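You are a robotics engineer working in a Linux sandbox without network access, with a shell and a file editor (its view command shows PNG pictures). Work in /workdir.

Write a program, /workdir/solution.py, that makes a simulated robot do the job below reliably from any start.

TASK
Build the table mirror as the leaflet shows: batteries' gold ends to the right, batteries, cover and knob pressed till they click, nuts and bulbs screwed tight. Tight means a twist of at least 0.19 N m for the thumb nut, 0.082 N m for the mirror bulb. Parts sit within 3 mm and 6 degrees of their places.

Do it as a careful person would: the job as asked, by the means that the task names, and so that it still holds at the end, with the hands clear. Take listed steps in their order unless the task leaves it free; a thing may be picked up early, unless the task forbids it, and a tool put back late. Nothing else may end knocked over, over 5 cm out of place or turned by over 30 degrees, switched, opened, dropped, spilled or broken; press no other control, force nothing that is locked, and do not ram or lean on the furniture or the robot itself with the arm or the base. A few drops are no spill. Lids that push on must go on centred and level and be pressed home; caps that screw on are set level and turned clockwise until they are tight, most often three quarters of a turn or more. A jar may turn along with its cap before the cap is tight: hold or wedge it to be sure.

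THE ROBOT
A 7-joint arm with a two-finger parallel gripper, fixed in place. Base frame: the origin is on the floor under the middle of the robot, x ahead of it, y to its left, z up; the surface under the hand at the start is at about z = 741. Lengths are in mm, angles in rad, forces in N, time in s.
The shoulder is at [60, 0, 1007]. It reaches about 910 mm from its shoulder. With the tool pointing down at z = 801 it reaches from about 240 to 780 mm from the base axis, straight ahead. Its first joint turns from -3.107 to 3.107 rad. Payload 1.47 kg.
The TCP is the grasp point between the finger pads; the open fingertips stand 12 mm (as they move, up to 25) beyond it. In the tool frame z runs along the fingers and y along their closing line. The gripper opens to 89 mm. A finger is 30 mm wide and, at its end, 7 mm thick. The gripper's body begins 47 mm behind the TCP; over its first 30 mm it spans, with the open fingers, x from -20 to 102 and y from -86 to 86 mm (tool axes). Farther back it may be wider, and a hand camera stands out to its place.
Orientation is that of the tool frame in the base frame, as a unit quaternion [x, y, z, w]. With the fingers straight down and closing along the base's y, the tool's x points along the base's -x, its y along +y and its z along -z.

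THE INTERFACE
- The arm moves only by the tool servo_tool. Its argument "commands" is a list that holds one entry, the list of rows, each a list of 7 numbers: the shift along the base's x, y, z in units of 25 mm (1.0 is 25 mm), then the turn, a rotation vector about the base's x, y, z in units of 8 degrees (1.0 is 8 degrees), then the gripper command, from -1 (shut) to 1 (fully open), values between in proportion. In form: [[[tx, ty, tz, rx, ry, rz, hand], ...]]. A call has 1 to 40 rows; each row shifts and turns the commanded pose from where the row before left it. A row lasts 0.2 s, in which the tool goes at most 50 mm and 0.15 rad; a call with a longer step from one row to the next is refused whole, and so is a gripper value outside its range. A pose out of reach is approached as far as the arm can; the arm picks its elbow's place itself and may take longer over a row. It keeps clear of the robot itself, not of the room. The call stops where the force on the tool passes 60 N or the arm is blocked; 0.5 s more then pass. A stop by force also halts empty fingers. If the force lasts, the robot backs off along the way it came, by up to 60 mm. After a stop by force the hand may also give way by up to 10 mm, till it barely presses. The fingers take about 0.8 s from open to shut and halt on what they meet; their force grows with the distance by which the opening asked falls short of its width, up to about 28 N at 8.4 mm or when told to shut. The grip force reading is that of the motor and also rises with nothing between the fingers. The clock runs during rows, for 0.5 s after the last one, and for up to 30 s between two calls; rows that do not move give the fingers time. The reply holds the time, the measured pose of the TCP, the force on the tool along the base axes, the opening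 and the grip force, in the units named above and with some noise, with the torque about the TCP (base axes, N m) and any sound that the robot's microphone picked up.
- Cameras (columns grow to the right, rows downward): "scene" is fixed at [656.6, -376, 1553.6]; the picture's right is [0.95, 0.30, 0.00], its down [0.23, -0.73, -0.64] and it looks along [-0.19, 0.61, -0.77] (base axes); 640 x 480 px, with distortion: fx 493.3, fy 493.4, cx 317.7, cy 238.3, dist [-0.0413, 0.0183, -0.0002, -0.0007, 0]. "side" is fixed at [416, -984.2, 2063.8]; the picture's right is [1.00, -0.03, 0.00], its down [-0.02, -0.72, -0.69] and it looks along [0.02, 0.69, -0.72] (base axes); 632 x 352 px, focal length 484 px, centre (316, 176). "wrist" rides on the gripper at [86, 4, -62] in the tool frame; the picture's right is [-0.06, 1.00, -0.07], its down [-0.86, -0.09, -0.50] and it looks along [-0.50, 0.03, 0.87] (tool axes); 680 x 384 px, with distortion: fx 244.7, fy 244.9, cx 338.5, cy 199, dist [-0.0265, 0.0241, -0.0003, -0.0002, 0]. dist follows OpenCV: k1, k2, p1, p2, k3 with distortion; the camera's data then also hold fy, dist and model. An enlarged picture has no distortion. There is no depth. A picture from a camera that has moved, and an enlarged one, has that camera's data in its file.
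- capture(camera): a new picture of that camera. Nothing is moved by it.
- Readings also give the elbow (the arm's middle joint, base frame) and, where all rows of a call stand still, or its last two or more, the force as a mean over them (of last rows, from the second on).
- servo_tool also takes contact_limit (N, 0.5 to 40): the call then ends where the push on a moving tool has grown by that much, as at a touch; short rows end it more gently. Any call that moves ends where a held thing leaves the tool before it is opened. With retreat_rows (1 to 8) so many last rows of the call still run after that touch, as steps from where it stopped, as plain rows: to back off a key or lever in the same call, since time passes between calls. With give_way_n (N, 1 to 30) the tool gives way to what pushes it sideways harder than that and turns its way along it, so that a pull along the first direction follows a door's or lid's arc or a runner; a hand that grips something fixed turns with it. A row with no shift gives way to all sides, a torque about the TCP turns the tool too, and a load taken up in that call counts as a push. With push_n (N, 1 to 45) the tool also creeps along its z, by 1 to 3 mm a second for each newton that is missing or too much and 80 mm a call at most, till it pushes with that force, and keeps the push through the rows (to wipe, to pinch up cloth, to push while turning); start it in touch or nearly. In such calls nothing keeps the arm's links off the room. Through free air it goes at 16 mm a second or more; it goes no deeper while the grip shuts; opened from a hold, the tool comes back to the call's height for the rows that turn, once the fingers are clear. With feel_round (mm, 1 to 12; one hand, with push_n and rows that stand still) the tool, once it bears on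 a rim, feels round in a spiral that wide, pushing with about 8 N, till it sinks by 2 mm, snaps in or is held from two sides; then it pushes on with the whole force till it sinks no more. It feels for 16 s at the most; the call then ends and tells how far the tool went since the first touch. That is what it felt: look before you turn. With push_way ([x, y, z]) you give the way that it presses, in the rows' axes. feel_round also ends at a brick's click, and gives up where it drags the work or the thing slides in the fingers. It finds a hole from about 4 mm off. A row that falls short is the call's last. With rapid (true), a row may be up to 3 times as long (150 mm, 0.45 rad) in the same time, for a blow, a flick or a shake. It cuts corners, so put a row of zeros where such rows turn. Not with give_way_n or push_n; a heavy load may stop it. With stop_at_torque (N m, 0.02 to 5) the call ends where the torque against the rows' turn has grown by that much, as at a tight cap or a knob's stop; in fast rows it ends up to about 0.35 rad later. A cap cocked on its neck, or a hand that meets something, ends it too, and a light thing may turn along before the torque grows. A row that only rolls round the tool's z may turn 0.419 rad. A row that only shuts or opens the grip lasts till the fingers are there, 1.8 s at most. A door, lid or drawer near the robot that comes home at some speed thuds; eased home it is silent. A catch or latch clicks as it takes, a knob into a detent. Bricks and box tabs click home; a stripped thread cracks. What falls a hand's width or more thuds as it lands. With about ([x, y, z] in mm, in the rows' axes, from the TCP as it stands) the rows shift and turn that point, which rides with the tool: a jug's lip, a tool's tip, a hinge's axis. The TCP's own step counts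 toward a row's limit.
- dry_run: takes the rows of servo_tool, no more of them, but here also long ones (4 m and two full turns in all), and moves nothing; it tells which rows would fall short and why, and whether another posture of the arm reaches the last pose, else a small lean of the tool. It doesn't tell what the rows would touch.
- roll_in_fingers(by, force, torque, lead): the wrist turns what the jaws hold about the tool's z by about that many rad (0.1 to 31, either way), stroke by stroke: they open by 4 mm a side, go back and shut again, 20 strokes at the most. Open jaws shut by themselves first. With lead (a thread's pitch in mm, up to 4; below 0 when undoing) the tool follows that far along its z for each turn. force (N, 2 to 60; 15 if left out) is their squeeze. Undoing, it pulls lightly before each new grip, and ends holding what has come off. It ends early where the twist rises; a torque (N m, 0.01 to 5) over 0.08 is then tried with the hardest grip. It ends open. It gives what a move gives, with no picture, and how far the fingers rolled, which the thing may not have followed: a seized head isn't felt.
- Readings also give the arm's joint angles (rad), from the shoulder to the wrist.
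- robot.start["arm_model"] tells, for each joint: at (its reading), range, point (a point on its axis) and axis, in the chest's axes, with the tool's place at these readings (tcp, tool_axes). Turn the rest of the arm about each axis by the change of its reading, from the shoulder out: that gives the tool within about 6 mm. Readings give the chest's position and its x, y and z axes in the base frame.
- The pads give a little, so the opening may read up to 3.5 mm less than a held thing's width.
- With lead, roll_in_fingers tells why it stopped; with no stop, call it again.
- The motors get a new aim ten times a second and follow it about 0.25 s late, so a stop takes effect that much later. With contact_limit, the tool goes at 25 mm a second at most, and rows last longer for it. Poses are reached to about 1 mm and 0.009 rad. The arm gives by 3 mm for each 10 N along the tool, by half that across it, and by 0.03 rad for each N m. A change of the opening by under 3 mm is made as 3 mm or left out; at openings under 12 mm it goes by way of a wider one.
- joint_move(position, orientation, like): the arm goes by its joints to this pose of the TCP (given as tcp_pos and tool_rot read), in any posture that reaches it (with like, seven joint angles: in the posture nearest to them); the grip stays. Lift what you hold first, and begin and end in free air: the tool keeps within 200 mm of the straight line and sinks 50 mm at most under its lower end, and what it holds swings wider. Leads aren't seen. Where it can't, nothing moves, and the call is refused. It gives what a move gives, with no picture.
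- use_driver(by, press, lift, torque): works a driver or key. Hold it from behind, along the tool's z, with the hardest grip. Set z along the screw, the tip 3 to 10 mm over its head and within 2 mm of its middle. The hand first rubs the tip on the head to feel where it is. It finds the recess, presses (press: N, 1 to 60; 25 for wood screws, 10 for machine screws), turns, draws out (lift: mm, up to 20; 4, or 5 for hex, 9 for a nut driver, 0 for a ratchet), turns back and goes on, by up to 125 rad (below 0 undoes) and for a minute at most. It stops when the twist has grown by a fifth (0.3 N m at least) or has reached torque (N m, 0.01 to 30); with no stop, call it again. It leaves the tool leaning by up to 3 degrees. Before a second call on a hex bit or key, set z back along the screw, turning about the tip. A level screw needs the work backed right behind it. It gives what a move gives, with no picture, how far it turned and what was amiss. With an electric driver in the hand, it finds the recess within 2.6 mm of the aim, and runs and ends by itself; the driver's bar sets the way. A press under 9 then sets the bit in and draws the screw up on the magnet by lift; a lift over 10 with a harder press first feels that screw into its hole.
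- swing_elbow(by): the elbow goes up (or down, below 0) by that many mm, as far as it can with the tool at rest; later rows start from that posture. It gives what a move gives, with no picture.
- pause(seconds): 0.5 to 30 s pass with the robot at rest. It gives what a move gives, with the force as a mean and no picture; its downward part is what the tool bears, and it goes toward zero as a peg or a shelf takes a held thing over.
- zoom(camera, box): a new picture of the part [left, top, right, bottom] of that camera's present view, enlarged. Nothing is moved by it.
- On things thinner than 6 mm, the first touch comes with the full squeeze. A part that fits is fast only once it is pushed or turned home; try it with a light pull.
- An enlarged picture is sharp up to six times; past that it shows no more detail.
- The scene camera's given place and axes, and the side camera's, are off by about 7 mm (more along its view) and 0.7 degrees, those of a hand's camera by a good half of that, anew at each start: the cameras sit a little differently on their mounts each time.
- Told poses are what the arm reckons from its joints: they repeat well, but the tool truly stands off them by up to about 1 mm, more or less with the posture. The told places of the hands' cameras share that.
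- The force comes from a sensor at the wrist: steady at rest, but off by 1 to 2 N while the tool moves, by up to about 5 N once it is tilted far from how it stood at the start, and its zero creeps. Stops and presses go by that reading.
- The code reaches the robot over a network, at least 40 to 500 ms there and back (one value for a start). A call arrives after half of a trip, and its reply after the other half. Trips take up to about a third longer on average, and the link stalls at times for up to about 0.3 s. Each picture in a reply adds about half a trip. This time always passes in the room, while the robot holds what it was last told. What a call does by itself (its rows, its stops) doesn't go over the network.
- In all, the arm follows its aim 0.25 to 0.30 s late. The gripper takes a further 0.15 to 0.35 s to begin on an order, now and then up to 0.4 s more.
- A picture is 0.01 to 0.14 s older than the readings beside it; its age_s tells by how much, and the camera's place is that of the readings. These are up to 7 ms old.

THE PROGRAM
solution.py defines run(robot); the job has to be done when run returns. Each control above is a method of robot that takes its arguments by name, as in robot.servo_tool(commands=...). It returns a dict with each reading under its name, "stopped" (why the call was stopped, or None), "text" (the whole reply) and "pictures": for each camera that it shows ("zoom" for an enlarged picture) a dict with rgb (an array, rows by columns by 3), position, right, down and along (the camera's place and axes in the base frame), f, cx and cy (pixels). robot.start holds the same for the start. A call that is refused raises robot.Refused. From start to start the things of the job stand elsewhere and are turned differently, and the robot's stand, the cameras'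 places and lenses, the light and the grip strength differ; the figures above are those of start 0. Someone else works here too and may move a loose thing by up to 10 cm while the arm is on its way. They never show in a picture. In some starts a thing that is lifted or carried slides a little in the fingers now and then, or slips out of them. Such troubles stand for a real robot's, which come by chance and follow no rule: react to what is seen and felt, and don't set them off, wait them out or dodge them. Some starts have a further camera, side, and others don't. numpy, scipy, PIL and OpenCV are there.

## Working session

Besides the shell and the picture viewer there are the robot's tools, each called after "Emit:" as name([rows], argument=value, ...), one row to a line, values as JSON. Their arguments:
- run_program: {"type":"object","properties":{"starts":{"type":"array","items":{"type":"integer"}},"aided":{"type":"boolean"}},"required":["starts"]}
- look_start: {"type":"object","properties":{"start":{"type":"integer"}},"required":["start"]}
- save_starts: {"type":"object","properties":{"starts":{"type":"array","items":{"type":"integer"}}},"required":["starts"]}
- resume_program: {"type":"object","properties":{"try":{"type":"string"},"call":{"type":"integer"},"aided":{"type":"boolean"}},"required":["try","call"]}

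Start 0 reads:
t: 0.0
tcp_pos: [448.5, 289.6, 1040.0]
tool_rot: [0.001, 1.0, -0.001, 0.0]
ft_force: [0.0, 0.0, 0.0]
ft_torque: [0.0, 0.0, 0.0]
width: 88.8
gripper_force: 0.2
joint angles: [0.599, 0.017, 0.044, 1.81, -0.002, 1.314, -2.498]
elbow: [105.8, 34.0, 1299.0]
chest position: [0.0, 0.1, 1007.1]
chest axes: [[1.0, 0.0, 0.0], [0.0, 1.0, 0.0], [0.0, 0.0, 1.0]]
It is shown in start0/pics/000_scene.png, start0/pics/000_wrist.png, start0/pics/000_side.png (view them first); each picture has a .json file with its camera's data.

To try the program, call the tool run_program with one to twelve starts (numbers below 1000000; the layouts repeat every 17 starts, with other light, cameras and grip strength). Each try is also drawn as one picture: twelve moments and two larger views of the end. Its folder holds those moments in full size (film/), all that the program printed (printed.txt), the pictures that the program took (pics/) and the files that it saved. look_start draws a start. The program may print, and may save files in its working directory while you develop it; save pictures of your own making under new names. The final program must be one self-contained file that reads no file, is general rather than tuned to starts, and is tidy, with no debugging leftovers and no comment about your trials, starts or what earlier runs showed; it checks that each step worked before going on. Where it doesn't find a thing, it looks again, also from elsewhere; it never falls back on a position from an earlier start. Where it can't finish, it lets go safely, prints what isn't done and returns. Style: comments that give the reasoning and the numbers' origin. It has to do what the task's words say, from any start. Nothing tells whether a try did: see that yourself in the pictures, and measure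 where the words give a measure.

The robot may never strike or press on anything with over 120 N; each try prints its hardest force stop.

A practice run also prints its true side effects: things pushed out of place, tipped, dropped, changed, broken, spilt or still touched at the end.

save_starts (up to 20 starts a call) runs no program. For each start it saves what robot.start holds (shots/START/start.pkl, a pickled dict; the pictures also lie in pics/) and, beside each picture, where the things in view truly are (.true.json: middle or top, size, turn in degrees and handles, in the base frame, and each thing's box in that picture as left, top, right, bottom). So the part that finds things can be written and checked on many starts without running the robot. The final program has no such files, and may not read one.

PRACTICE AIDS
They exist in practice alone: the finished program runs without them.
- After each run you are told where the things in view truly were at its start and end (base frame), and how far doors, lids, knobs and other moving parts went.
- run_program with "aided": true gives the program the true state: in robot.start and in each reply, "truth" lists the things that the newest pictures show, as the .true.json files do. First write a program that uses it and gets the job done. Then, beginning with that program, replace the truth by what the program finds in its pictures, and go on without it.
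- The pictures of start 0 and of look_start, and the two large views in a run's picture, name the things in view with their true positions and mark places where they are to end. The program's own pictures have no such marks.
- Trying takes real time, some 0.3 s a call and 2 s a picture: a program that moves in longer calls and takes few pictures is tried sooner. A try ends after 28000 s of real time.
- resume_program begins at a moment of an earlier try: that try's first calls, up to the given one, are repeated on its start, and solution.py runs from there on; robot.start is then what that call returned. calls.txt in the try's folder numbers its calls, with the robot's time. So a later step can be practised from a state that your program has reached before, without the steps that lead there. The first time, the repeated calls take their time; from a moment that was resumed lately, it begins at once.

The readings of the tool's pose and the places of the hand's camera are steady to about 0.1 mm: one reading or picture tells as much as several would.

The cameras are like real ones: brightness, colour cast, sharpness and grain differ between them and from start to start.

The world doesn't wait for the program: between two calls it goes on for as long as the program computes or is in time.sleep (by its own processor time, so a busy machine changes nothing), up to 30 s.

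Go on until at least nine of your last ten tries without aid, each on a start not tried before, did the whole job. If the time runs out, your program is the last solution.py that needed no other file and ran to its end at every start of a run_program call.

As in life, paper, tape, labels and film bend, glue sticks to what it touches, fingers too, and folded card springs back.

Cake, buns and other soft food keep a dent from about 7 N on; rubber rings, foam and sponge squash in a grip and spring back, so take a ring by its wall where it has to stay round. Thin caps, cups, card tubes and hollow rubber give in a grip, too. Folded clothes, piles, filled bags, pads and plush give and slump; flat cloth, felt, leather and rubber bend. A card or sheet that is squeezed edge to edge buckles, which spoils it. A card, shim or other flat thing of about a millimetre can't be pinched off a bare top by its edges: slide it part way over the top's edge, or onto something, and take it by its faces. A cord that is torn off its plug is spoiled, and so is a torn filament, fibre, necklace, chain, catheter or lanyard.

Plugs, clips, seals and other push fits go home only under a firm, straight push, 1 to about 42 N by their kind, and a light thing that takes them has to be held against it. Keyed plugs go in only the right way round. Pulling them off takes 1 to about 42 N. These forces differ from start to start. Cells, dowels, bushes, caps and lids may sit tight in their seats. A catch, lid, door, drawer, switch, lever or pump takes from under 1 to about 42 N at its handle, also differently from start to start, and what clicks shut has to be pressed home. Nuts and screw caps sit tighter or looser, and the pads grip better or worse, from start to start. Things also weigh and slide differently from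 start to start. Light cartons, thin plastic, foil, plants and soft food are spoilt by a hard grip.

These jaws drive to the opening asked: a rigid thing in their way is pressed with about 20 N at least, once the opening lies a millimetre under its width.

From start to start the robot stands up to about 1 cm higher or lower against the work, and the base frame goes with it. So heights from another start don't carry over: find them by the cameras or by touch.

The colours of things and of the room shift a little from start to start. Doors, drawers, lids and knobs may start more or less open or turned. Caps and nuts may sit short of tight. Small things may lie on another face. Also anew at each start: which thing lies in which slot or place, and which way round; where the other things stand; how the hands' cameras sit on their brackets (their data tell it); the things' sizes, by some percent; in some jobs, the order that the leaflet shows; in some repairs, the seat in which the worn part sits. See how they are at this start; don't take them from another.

```bash
cd /workdir; ls -laR . | head -50; cat start0/pics/*.json; nproc; free -g; python3 -c "import numpy, scipy, cv2, PIL; print(numpy.__version__, scipy.__version__, cv2.__version__, PIL.__version__)"
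```

```text
.:
total 16
drwxr-xr-x  4 agent agent 4096 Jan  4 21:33 .
drwxr-xr-x 22 root  root  4096 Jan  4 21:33 ..
drwxr-xr-x  2 agent agent 4096 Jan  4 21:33 pics
drwxr-xr-x  3 agent agent 4096 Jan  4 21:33 start0

./pics:
total 8
drwxr-xr-x 2 agent agent 4096 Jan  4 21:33 .
drwxr-xr-x 4 agent agent 4096 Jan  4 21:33 ..

./start0:
total 12
drwxr-xr-x 3 agent agent 4096 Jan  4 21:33 .
drwxr-xr-x 4 agent agent 4096 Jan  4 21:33 ..
drwxr-xr-x 2 agent agent 4096 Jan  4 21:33 pics

./start0/pics:
total 1352
drwxr-xr-x 2 agent agent   4096 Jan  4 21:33 .
drwxr-xr-x 3 agent agent   4096 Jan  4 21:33 ..
-rw-r--r-- 1 agent agent    274 Jan  1  1970 000_scene.json
-rw-r--r-- 1 agent agent 533475 Jan  1  1970 000_scene.png
-rw-r--r-- 1 agent agent    197 Jan  1  1970 000_side.json
-rw-r--r-- 1 agent agent 401253 Jan  1  1970 000_side.png
-rw-r--r-- 1 agent agent    276 Jan  1  1970 000_wrist.json
-rw-r--r-- 1 agent agent 422486 Jan  1  1970 000_wrist.png
{"position": [656.6, -376.0, 1553.6], "right": [0.9538, 0.3003, 0.0], "down": [0.23, -0.7304, -0.6431], "along": [-0.1931, 0.6134, -0.7658], "f": 493.3, "cx": 317.7, "cy": 238.3, "fy": 493.4, "dist": [-0.0413, 0.0183, -0.0002, -0.0007, 0], "model": "radial", "age_s": 0.034}{"position": [416.0, -984.2, 2063.8], "right": [0.9994, -0.0345, 0.0], "down": [-0.0249, -0.7221, -0.6913], "along": [0.0238, 0.6909, -0.7226], "f": 483.6, "cx": 316.0, "cy": 176.0, "age_s": 0.036}{"position": [363.5, 293.6, 1101.5], "right": [0.0589, 0.9956, 0.0729], "down": [0.8644, -0.0874, 0.4953], "along": [0.4995, 0.0339, -0.8657], "f": 244.7, "cx": 338.5, "cy": 199.0, "fy": 244.9, "dist": [-0.0265, 0.0241, -0.0003, -0.0002, 0], "model": "radial", "age_s": 0.054}2
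               total        used        free      shared  buff/cache   available
Mem:               3           0           3           0           0           3
Swap:              0           0           0
2.3.5 1.16.1 4.12.0 12.3.0
```

View /workdir/start0/pics/000_scene.png

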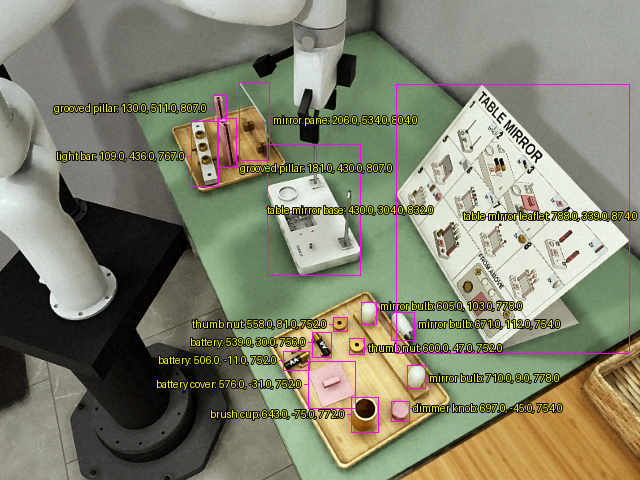

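View /workdir/start0/pics/000_wrist.png

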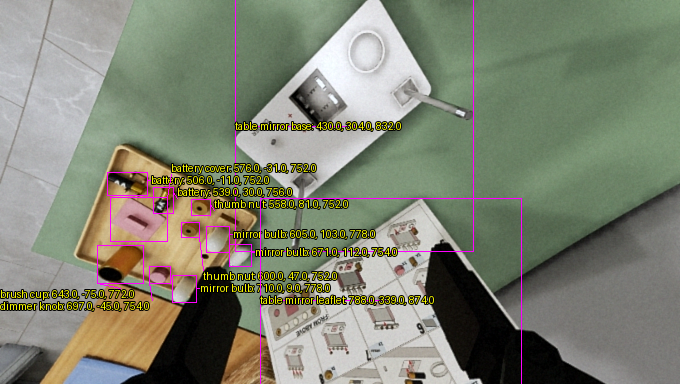

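View /workdir/start0/pics/000_side.png

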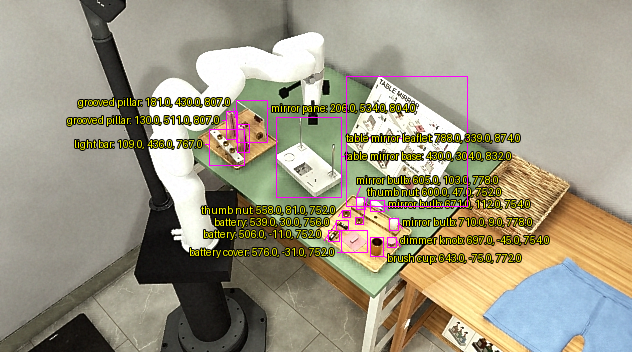

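Emit:
save_starts(starts=[0,1,2,3,4,5,6,7,8,9,10,11,12,13,14,15,16,17,18,19])

```text
shots/0: start.pkl, pics/000_scene.true.json, pics/000_wrist.true.json, pics/000_side.true.json
shots/1: start.pkl, pics/000_scene.true.json, pics/000_wrist.true.json, pics/000_side.true.json
shots/2: start.pkl, pics/000_scene.true.json, pics/000_wrist.true.json, pics/000_side.true.json
shots/3: start.pkl, pics/000_scene.true.json, pics/000_wrist.true.json, pics/000_side.true.json
shots/4: start.pkl, pics/000_scene.true.json, pics/000_wrist.true.json, pics/000_side.true.json
shots/5: start.pkl, pics/000_scene.true.json, pics/000_wrist.true.json, pics/000_side.true.json
shots/6: start.pkl, pics/000_scene.true.json, pics/000_wrist.true.json, pics/000_side.true.json
shots/7: start.pkl, pics/000_scene.true.json, pics/000_wrist.true.json, pics/000_side.true.json
shots/8: start.pkl, pics/000_scene.true.json, pics/000_wrist.true.json, pics/000_side.true.json
shots/9: start.pkl, pics/000_scene.true.json, pics/000_wrist.true.json, pics/000_side.true.json
shots/10: start.pkl, pics/000_scene.true.json, pics/000_wrist.true.json, pics/000_side.true.json
shots/11: start.pkl, pics/000_scene.true.json, pics/000_wrist.true.json, pics/000_side.true.json
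shots/12: start.pkl, pics/000_scene.true.json, pics/000_wrist.true.json, pics/000_side.true.json
shots/13: start.pkl, pics/000_scene.true.json, pics/000_wrist.true.json, pics/000_side.true.json
shots/14: start.pkl, pics/000_scene.true.json, pics/000_wrist.true.json, pics/000_side.true.json
shots/15: start.pkl, pics/000_scene.true.json, pics/000_wrist.true.json, pics/000_side.true.json
shots/16: start.pkl, pics/000_scene.true.json, pics/000_wrist.true.json, pics/000_side.true.json
shots/17: start.pkl, pics/000_scene.true.json, pics/000_wrist.true.json, pics/000_side.true.json
shots/18: start.pkl, pics/000_scene.true.json, pics/000_wrist.true.json, pics/000_side.true.json
shots/19: start.pkl, pics/000_scene.true.json, pics/000_wrist.true.json, pics/000_side.true.json
```

```bash
cd /workdir; cat > solution.py <<'EOF'
import numpy as np, pickle
def run(robot):
    s=robot.start
    for k,v in s.items():
        if k!='pictures': print(k, v)
    for k,v in s['pictures'].items():
        print(k,{a:b for a,b in v.items() if a!='rgb'})
    print(dir(robot))
    r=robot.zoom(camera='scene', box=[390,80,640,360])
    print(r['text'])
    print({a:b for a,b in r['pictures']['zoom'].items() if a!='rgb'}, r['pictures']['zoom']['rgb'].shape)
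    print(r.keys())
    for b in ([420,90,540,180],[400,150,520,240],[480,150,600,240],[420,210,540,300],[510,210,630,300],[450,260,570,350],[170,70,290,200],[255,160,375,280],[270,280,450,480]):
        r=robot.zoom(camera='scene', box=b)
EOF
```

```text
(no output)
```

Emit:
run_program(starts=[0], aided=true)

```text
start 0: the program ran to its end; ended at 1 s after 10 calls; force stops 0; side effects: none; picture: runs/002_start0/film.png
truly, at the start (base frame, mm): table mirror base middle [430.0, 304.0, 832.0], turned -53.0 degrees; grooved pillar middle [130.0, 511.0, 807.0], turned -56.0 degrees; grooved pillar middle [181.0, 430.0, 807.0], turned -34.0 degrees; mirror pane middle [206.0, 534.0, 804.0], turned 133.0 degrees; light bar middle [109.0, 436.0, 767.0], turned 125.0 degrees; brush cup middle [643.0, -75.0, 772.0], turned 48.0 degrees; battery middle [539.0, 30.0, 756.0], turned 138.0 degrees; battery middle [506.0, -11.0, 752.0], turned 51.0 degrees; battery cover middle [576.0, -31.0, 752.0], turned -140.0 degrees; thumb nut middle [558.0, 81.0, 752.0], turned 104.0 degrees; thumb nut middle [600.0, 47.0, 752.0], turned -142.0 degrees; mirror bulb middle [605.0, 103.0, 778.0], turned 74.0 degrees; mirror bulb middle [671.0, 112.0, 754.0], turned -132.0 degrees; mirror bulb middle [710.0, 9.0, 778.0], turned 150.0 degrees; dimmer knob middle [697.0, -45.0, 754.0], turned 176.0 degrees; table mirror leaflet middle [788.0, 339.0, 874.0], turned -54.0 degrees
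truly, at the end (base frame, mm): table mirror base middle [430.0, 304.0, 832.0], turned -53.0 degrees; grooved pillar middle [130.0, 511.0, 807.0], turned -56.0 degrees; grooved pillar middle [181.0, 430.0, 807.0], turned -34.0 degrees; mirror pane middle [206.0, 534.0, 804.0], turned 133.0 degrees; light bar middle [109.0, 436.0, 767.0], turned 125.0 degrees; brush cup middle [643.0, -75.0, 772.0], turned 48.0 degrees; battery middle [539.0, 30.0, 756.0], turned 138.0 degrees; battery middle [506.0, -11.0, 752.0], turned 51.0 degrees; battery cover middle [576.0, -31.0, 752.0], turned -140.0 degrees; thumb nut middle [558.0, 81.0, 752.0], turned 104.0 degrees; thumb nut middle [600.0, 47.0, 752.0], turned -142.0 degrees; mirror bulb middle [605.0, 103.0, 778.0], turned 74.0 degrees; mirror bulb middle [671.0, 112.0, 754.0], turned -132.0 degrees; mirror bulb middle [710.0, 9.0, 778.0], turned 150.0 degrees; dimmer knob middle [697.0, -45.0, 754.0], turned 176.0 degrees; table mirror leaflet middle [788.0, 339.0, 874.0], turned -54.0 degrees
311, 1.80956, -0.00192, 1.31458, -2.49826], 'range': [[-3.05433, 3.05433], [-2.02458, 2.05949], [-3.05433, 3.05433], [-0.05236, 3.15905], [-3.05433, 3.05433], [-1.65806, 3.10669], [-3.05433, 3.05433]], 'point': [[60.0, 0.0, 0.0], [60.0, 0.0, 0.0], [64.4, 3.0, 293.0], [106.5, 34.4, 292.0], [387.6, 244.5, 279.9], [387.6, 244.5, 279.9], [448.5, 289.9, 182.8]], 'axis': [[0.0, 0.0, 1.0], [-0.5635, 0.8261, 0.0], [0.0151, 0.0103, 0.9998], [-0.5985, 0.8011, 0.0008], [0.7746, 0.579, -0.2543], [-0.5989, 0.8008, -0.0011], [-0.0001, -0.0014, -1.0]], 'slides': [False, False, False, False, False, False, False], 'tcp': [448.4, 289.7, 33.0], 'tool_axes': [[-1.0, 0.0011, 0.0001], [0.0011, 1.0, -0.0014], [-0.0001, -0.0014, -1.0]]}
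scene {'position': array([ 656.6, -376. , 1553.6]), 'right': array([0.9538, 0.3003, 0.    ]), 'down': array([ 0.23  , -0.7304, -0.6431]), 'along': array([-0.1931,  0.6134, -0.7658]), 'f': 493.3, 'cx': 317.7, 'cy': 238.3, 'fy': 493.4, 'dist': array([-0.0413,  0.0183, -0.0002, -0.0007,  0.    ]), 'model': 'radial', 'age_s': 0.034}
wrist {'position': array([ 363.5,  293.6, 1101.5]), 'right': array([0.0589, 0.9956, 0.0729]), 'down': array([ 0.8644, -0.0874,  0.4953]), 'along': array([ 0.4995,  0.0339, -0.8657]), 'f': 244.7, 'cx': 338.5, 'cy': 199.0, 'fy': 244.9, 'dist': array([-0.0265,  0.0241, -0.0003, -0.0002,  0.    ]), 'model': 'radial', 'age_s': 0.054}
side {'position': array([ 416. , -984.2, 2063.8]), 'right': array([ 0.9994, -0.0345,  0.    ]), 'down': array([-0.0249, -0.7221, -0.6913]), 'along': array([ 0.0238,  0.6909, -0.7226]), 'f': 483.6, 'cx': 316.0, 'cy': 176.0, 'age_s': 0.036}
['Refused', '__class__', '__copy__', '__deepcopy__', '__delattr__', '__dict__', '__dir__', '__doc__', '__eq__', '__firstlineno__', '__format__', '__ge__', '__getattr__', '__getattribute__', '__getstate__', '__gt__', '__hash__', '__init__', '__init_subclass__', '__le__', '__lt__', '__module__', '__ne__', '__new__', '__reduce__', '__reduce_ex__', '__repr__', '__setattr__', '__sizeof__', '__static_attributes__', '__str__', '__subclasshook__', '__weakref__', '_answer', '_n', 'start']
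1.68 times; it has an f, cx and cy of its own
{'position': array([ 656.6, -376. , 1553.6]), 'right': array([0.9538, 0.3003, 0.    ]), 'down': array([ 0.23  , -0.7304, -0.6431]), 'along': array([-0.1931,  0.6134, -0.7658]), 'f': 831.0, 'cx': 83.7, 'cy': 271.3, 'age_s': 0.027} (480, 640, 3)
dict_keys(['stopped', 'text', '1.68 times; it has an f, cx and cy of its own', 'truth', 'pictures'])
```

```bash
cd /workdir; ls -R runs | head -80; cat runs/002_start0/printed.txt | head -c 9000; echo; cat shots/0/pics/000_scene.true.json; cat runs/002_start0/calls.txt
```

```text
runs:
002_start0

runs/002_start0:
calls.txt
film
film.png
pics
printed.txt
solution.py

runs/002_start0/film:
00_0s.png
01_0s.png
02_0s.png
03_0s.png
04_0s.png
05_0s.png
06_1s.png
07_1s.png
08_1s.png
09_1s.png
10_1s.png
11_1s.png

runs/002_start0/pics:
000_scene.json
000_scene.png
000_side.json
000_side.png
000_wrist.json
000_wrist.png
001_zoom.json
001_zoom.png
002_zoom.json
002_zoom.png
003_zoom.json
003_zoom.png
004_zoom.json
004_zoom.png
005_zoom.json
005_zoom.png
006_zoom.json
006_zoom.png
007_zoom.json
007_zoom.png
008_zoom.json
008_zoom.png
009_zoom.json
009_zoom.png
010_zoom.json
010_zoom.png
stopped None
text t: 0.0
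tcp_pos: [448.5, 289.6, 1040.0]
tool_rot: [0.001, 1.0, -0.001, 0.0]
ft_force: [0.0, 0.0, 0.0]
ft_torque: [0.0, 0.0, 0.0]
width: 88.8
gripper_force: 0.2
joint angles: [0.599, 0.017, 0.044, 1.81, -0.002, 1.314, -2.498]
elbow: [105.8, 34.0, 1299.0]
chest position: [0.0, 0.1, 1007.1]
chest axes: [[1.0, 0.0, 0.0], [0.0, 1.0, 0.0], [0.0, 0.0, 1.0]]
t 0.0
tcp_pos [448.5, 289.6, 1040.0]
tool_rot [0.001, 1.0, -0.001, 0.0]
ft_force [0.0, 0.0, 0.0]
ft_torque [0.0, 0.0, 0.0]
width 88.8
gripper_force 0.2
joint angles [0.599, 0.017, 0.044, 1.81, -0.002, 1.314, -2.498]
elbow [105.8, 34.0, 1299.0]
chest position [0.0, 0.1, 1007.1]
chest axes [[1.0, 0.0, 0.0], [0.0, 1.0, 0.0], [0.0, 0.0, 1.0]]
truth [{'name': 'table mirror base', 'centre': [430.0, 304.0, 832.0], 'size': [246.0, 132.0, 181.0], 'yaw': -53.0, 'tilt': 0, 'foot_top_z': [741.0, 922.0]}, {'name': 'grooved pillar', 'centre': [130.0, 511.0, 807.0], 'size': [25.0, 19.0, 123.0], 'yaw': -56.0, 'tilt': 0, 'foot_top_z': [746.0, 869.0]}, {'name': 'grooved pillar', 'centre': [181.0, 430.0, 807.0], 'size': [25.0, 19.0, 123.0], 'yaw': -34.0, 'tilt': 0, 'foot_top_z': [746.0, 869.0]}, {'name': 'mirror pane', 'centre': [206.0, 534.0, 804.0], 'size': [173.0, 4.0, 117.0], 'yaw': 133.0, 'tilt': 0, 'foot_top_z': [746.0, 863.0]}, {'name': 'light bar', 'centre': [109.0, 436.0, 767.0], 'size': [223.0, 30.0, 27.0], 'yaw': 125.0, 'tilt': 0, 'foot_top_z': [753.0, 781.0]}, {'name': 'brush cup', 'centre': [643.0, -75.0, 772.0], 'size': [38.0, 38.0, 52.0], 'yaw': 48.0, 'tilt': 0, 'foot_top_z': [746.0, 798.0]}, {'name': 'battery', 'centre': [539.0, 30.0, 756.0], 'size': [46.0, 13.0, 13.0], 'yaw': 138.0, 'tilt': 9, 'foot_top_z': [748.0, 764.0]}, {'name': 'battery', 'centre': [506.0, -11.0, 752.0], 'size': [46.0, 13.0, 13.0], 'yaw': 51.0, 'tilt': 9, 'foot_top_z':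 [745.0, 760.0]}, {'name': 'battery cover', 'centre': [576.0, -31.0, 752.0], 'size': [60.0, 68.0, 13.0], 'yaw': -140.0, 'tilt': 0, 'foot_top_z': [746.0, 759.0]}, {'name': 'thumb nut', 'centre': [558.0, 81.0, 752.0], 'size': [26.0, 26.0, 13.0], 'yaw': 104.0, 'tilt': 0, 'foot_top_z': [746.0, 759.0]}, {'name': 'thumb nut', 'centre': [600.0, 47.0, 752.0], 'size': [26.0, 26.0, 13.0], 'yaw': -142.0, 'tilt': 0, 'foot_top_z': [746.0, 759.0]}, {'name': 'mirror bulb', 'centre': [605.0, 103.0, 778.0], 'size': [26.0, 26.0, 58.0], 'yaw': 74.0, 'tilt': 0, 'foot_top_z': [749.0, 807.0]}, {'name': 'mirror bulb', 'centre': [671.0, 112.0, 754.0], 'size': [26.0, 26.0, 58.0], 'yaw': -132.0, 'tilt': 88, 'foot_top_z': [734.0, 773.0]}, {'name': 'mirror bulb', 'centre': [710.0, 9.0, 778.0], 'size': [26.0, 26.0, 58.0], 'yaw': 150.0, 'tilt': 0, 'foot_top_z': [749.0, 807.0]}, {'name': 'dimmer knob', 'centre': [697.0, -45.0, 754.0], 'size': [28.0, 28.0, 16.0], 'yaw': 176.0, 'tilt': 0, 'foot_top_z': [746.0, 762.0]}, {'name': 'table mirror leaflet', 'centre': [788.0, 339.0, 874.0], 'size': [420.0, 193.0, 265.0], 'yaw': -54.0, 'tilt': 0, 'foot_top_z': [741.0, 1006.0]}]
arm_model {'at': [0.59865, 0.01833, 0.04311, 1.80956, -0.00192, 1.31458, -2.49826], 'range': [[-3.05433, 3.05433], [-2.02458, 2.05949], [-3.05433, 3.05433], [-0.05236, 3.15905], [-3.05433, 3.05433], [-1.65806, 3.10669], [-3.05433, 3.05433]], 'point': [[60.0, 0.0, 0.0], [60.0, 0.0, 0.0], [64.4, 3.0, 293.0], [106.5, 34.4, 292.0], [387.6, 244.5, 279.9], [387.6, 244.5, 279.9], [448.5, 289.9, 182.8]], 'axis': [[0.0, 0.0, 1.0], [-0.5635, 0.8261, 0.0], [0.0151, 0.0103, 0.9998], [-0.5985, 0.8011, 0.0008], [0.7746, 0.579, -0.2543], [-0.5989, 0.8008, -0.0011], [-0.0001, -0.0014, -1.0]], 'slides': [False, False, False, False, False, False, False],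 'tcp': [448.4, 289.7, 33.0], 'tool_axes': [[-1.0, 0.0011, 0.0001], [0.0011, 1.0, -0.0014], [-0.0001, -0.0014, -1.0]]}
scene {'position': array([ 656.6, -376. , 1553.6]), 'right': array([0.9538, 0.3003, 0.    ]), 'down': array([ 0.23  , -0.7304, -0.6431]), 'along': array([-0.1931,  0.6134, -0.7658]), 'f': 493.3, 'cx': 317.7, 'cy': 238.3, 'fy': 493.4, 'dist': array([-0.0413,  0.0183, -0.0002, -0.0007,  0.    ]), 'model': 'radial', 'age_s': 0.034}
wrist {'position': array([ 363.5,  293.6, 1101.5]), 'right': array([0.0589, 0.9956, 0.0729]), 'down': array([ 0.8644, -0.0874,  0.4953]), 'along': array([ 0.4995,  0.0339, -0.8657]), 'f': 244.7, 'cx': 338.5, 'cy': 199.0, 'fy': 244.9, 'dist': array([-0.0265,  0.0241, -0.0003, -0.0002,  0.    ]), 'model': 'radial', 'age_s': 0.054}
side {'position': array([ 416. , -984.2, 2063.8]), 'right': array([ 0.9994, -0.0345,  0.    ]), 'down': array([-0.0249, -0.7221, -0.6913]), 'along': array([ 0.0238,  0.6909, -0.7226]), 'f': 483.6, 'cx': 316.0, 'cy': 176.0, 'age_s': 0.036}
['Refused', '__class__', '__copy__', '__deepcopy__', '__delattr__', '__dict__', '__dir__', '__doc__', '__eq__', '__firstlineno__', '__format__', '__ge__', '__getattr__', '__getattribute__', '__getstate__', '__gt__', '__hash__', '__init__', '__init_subclass__', '__le__', '__lt__', '__module__', '__ne__', '__new__', '__reduce__', '__reduce_ex__', '__repr__', '__setattr__', '__sizeof__', '__static_attributes__', '__str__', '__subclasshook__', '__weakref__', '_answer', '_n', 'start']
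1.68 times; it has an f, cx and cy of its own
{'position': array([ 656.6, -376. , 1553.6]), 'right': array([0.9538, 0.3003, 0.    ]), 'down': array([ 0.23  , -0.7304, -0.6431]), 'along': array([-0.1931,  0.6134, -0.7658]), 'f': 831.0, 'cx': 83.7, 'cy': 271.3, 'age_s': 0.027} (480, 640, 3)
dict_keys(['stopped', 'text', '1.68 times; it has an f, cx and cy of its own', 'truth', 'pictures'])

{"time_s": 0.0, "things": [{"name": "table mirror base", "centre": [430.0, 304.0, 832.0], "size": [246.0, 132.0, 181.0], "yaw": -53.0, "tilt": 0, "foot_top_z": [741.0, 922.0], "box": [267, 144, 360, 275]}, {"name": "grooved pillar", "centre": [130.0, 511.0, 807.0], "size": [25.0, 19.0, 123.0], "yaw": -56.0, "tilt": 0, "foot_top_z": [746.0, 869.0], "box": [213, 95, 226, 121]}, {"name": "grooved pillar", "centre": [181.0, 430.0, 807.0], "size": [25.0, 19.0, 123.0], "yaw": -34.0, "tilt": 0, "foot_top_z": [746.0, 869.0], "box": [217, 118, 236, 167]}, {"name": "mirror pane", "centre": [206.0, 534.0, 804.0], "size": [173.0, 4.0, 117.0], "yaw": 133.0, "tilt": 0, "foot_top_z": [746.0, 863.0], "box": [239, 82, 269, 160]}, {"name": "light bar", "centre": [109.0, 436.0, 767.0], "size": [223.0, 30.0, 27.0], "yaw": 125.0, "tilt": 0, "foot_top_z": [753.0, 781.0], "box": [191, 121, 218, 186]}, {"name": "brush cup", "centre": [643.0, -75.0, 772.0], "size": [38.0, 38.0, 52.0], "yaw": 48.0, "tilt": 0, "foot_top_z": [746.0, 798.0], "box": [351, 397, 378, 432]}, {"name": "battery", "centre": [539.0, 30.0, 756.0], "size": [46.0, 13.0, 13.0], "yaw": 138.0, "tilt": 9, "foot_top_z": [748.0, 764.0], "box": [312, 332, 331, 357]}, {"name": "battery", "centre": [506.0, -11.0, 752.0], "size": [46.0, 13.0, 13.0], "yaw": 51.0, "tilt": 9, "foot_top_z": [745.0, 760.0], "box": [283, 351, 309, 370]}, {"name": "battery cover",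 "centre": [576.0, -31.0, 752.0], "size": [60.0, 68.0, 13.0], "yaw": -140.0, "tilt": 0, "foot_top_z": [746.0, 759.0], "box": [308, 361, 355, 408]}, {"name": "thumb nut", "centre": [558.0, 81.0, 752.0], "size": [26.0, 26.0, 13.0], "yaw": 104.0, "tilt": 0, "foot_top_z": [746.0, 759.0], "box": [333, 317, 347, 331]}, {"name": "thumb nut", "centre": [600.0, 47.0, 752.0], "size": [26.0, 26.0, 13.0], "yaw": -142.0, "tilt": 0, "foot_top_z": [746.0, 759.0], "box": [349, 338, 364, 354]}, {"name": "mirror bulb", "centre": [605.0, 103.0, 778.0], "size": [26.0, 26.0, 58.0], "yaw": 74.0, "tilt": 0, "foot_top_z": [749.0, 807.0], "box": [361, 302, 376, 324]}, {"name": "mirror bulb", "centre": [671.0, 112.0, 754.0], "size": [26.0, 26.0, 58.0], "yaw": -132.0, "tilt": 88, "foot_top_z": [734.0, 773.0], "box": [391, 312, 414, 340]}, {"name": "mirror bulb", "centre": [710.0, 9.0, 778.0], "size": [26.0, 26.0, 58.0], "yaw": 150.0, "tilt": 0, "foot_top_z": [749.0, 807.0], "box": [407, 365, 425, 388]}, {"name": "dimmer knob", "centre": [697.0, -45.0, 754.0], "size": [28.0, 28.0, 16.0], "yaw": 176.0, "tilt": 0, "foot_top_z": [746.0, 762.0], "box": [391, 401, 409, 421]}, {"name": "table mirror leaflet", "centre": [788.0, 339.0, 874.0], "size": [420.0, 193.0, 265.0], "yaw": -54.0, "tilt": 0, "foot_top_z": [741.0, 1006.0], "box": [396, 84, 629, 353]}]}1 0.1 s zoom
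2 0.2 s zoom
3 0.3 s zoom
4 0.4 s zoom
5 0.5 s zoom
6 0.6 s zoom
7 0.8 s zoom
8 0.9 s zoom
9 1.0 s zoom
10 1.1 s zoom
```

View /workdir/runs/002_start0/film.png

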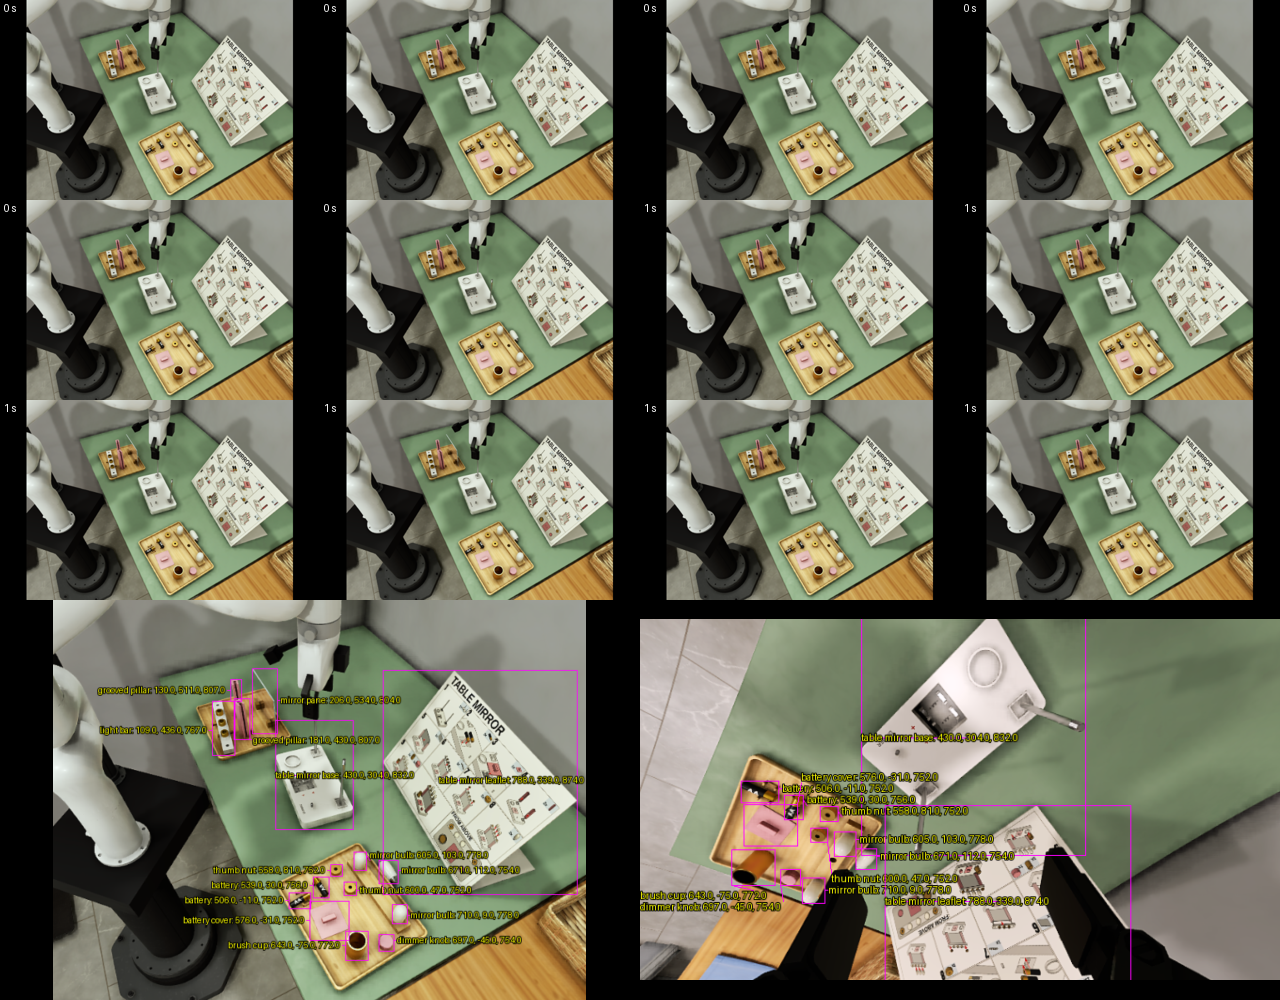

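View /workdir/runs/002_start0/pics/001_zoom.png

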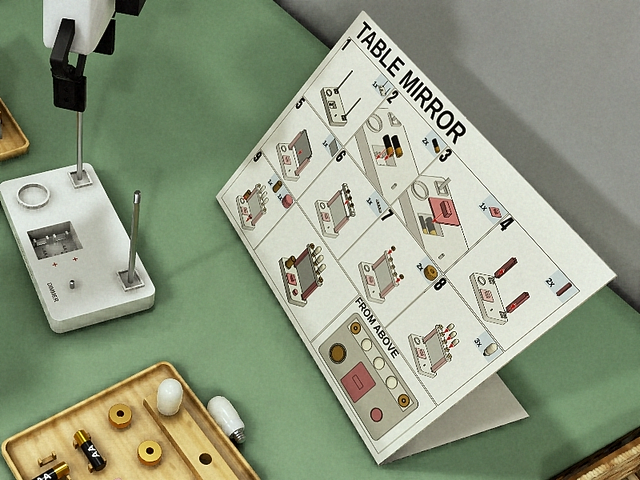

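```bash
cd /workdir; mkdir -p tools tmp; cat > tools/mont.py <<'EOF'
import sys, cv2, numpy as np
def mont(files, out, cols=2, scale=1.0):
    ims=[cv2.imread(f) if isinstance(f,str) else f for f in files]
    if scale!=1: ims=[cv2.resize(i,None,fx=scale,fy=scale,interpolation=cv2.INTER_AREA if scale<1 else cv2.INTER_CUBIC) for i in ims]
    h=max(i.shape[0] for i in ims); w=max(i.shape[1] for i in ims)
    rows=(len(ims)+cols-1)//cols
    o=np.zeros((rows*h,cols*w,3),np.uint8)
    for k,i in enumerate(ims):
        r,c=divmod(k,cols); o[r*h:r*h+i.shape[0],c*w:c*w+i.shape[1]]=i
    cv2.imwrite(out,o)
if __name__=='__main__':
    mont(sys.argv[4:],sys.argv[1],int(sys.argv[2]),float(sys.argv[3]))
EOF
python3 tools/mont.py tmp/a.png 2 1 runs/002_start0/pics/00[89]_zoom.png runs/002_start0/pics/010_zoom.png
```

```text
(no output)
```

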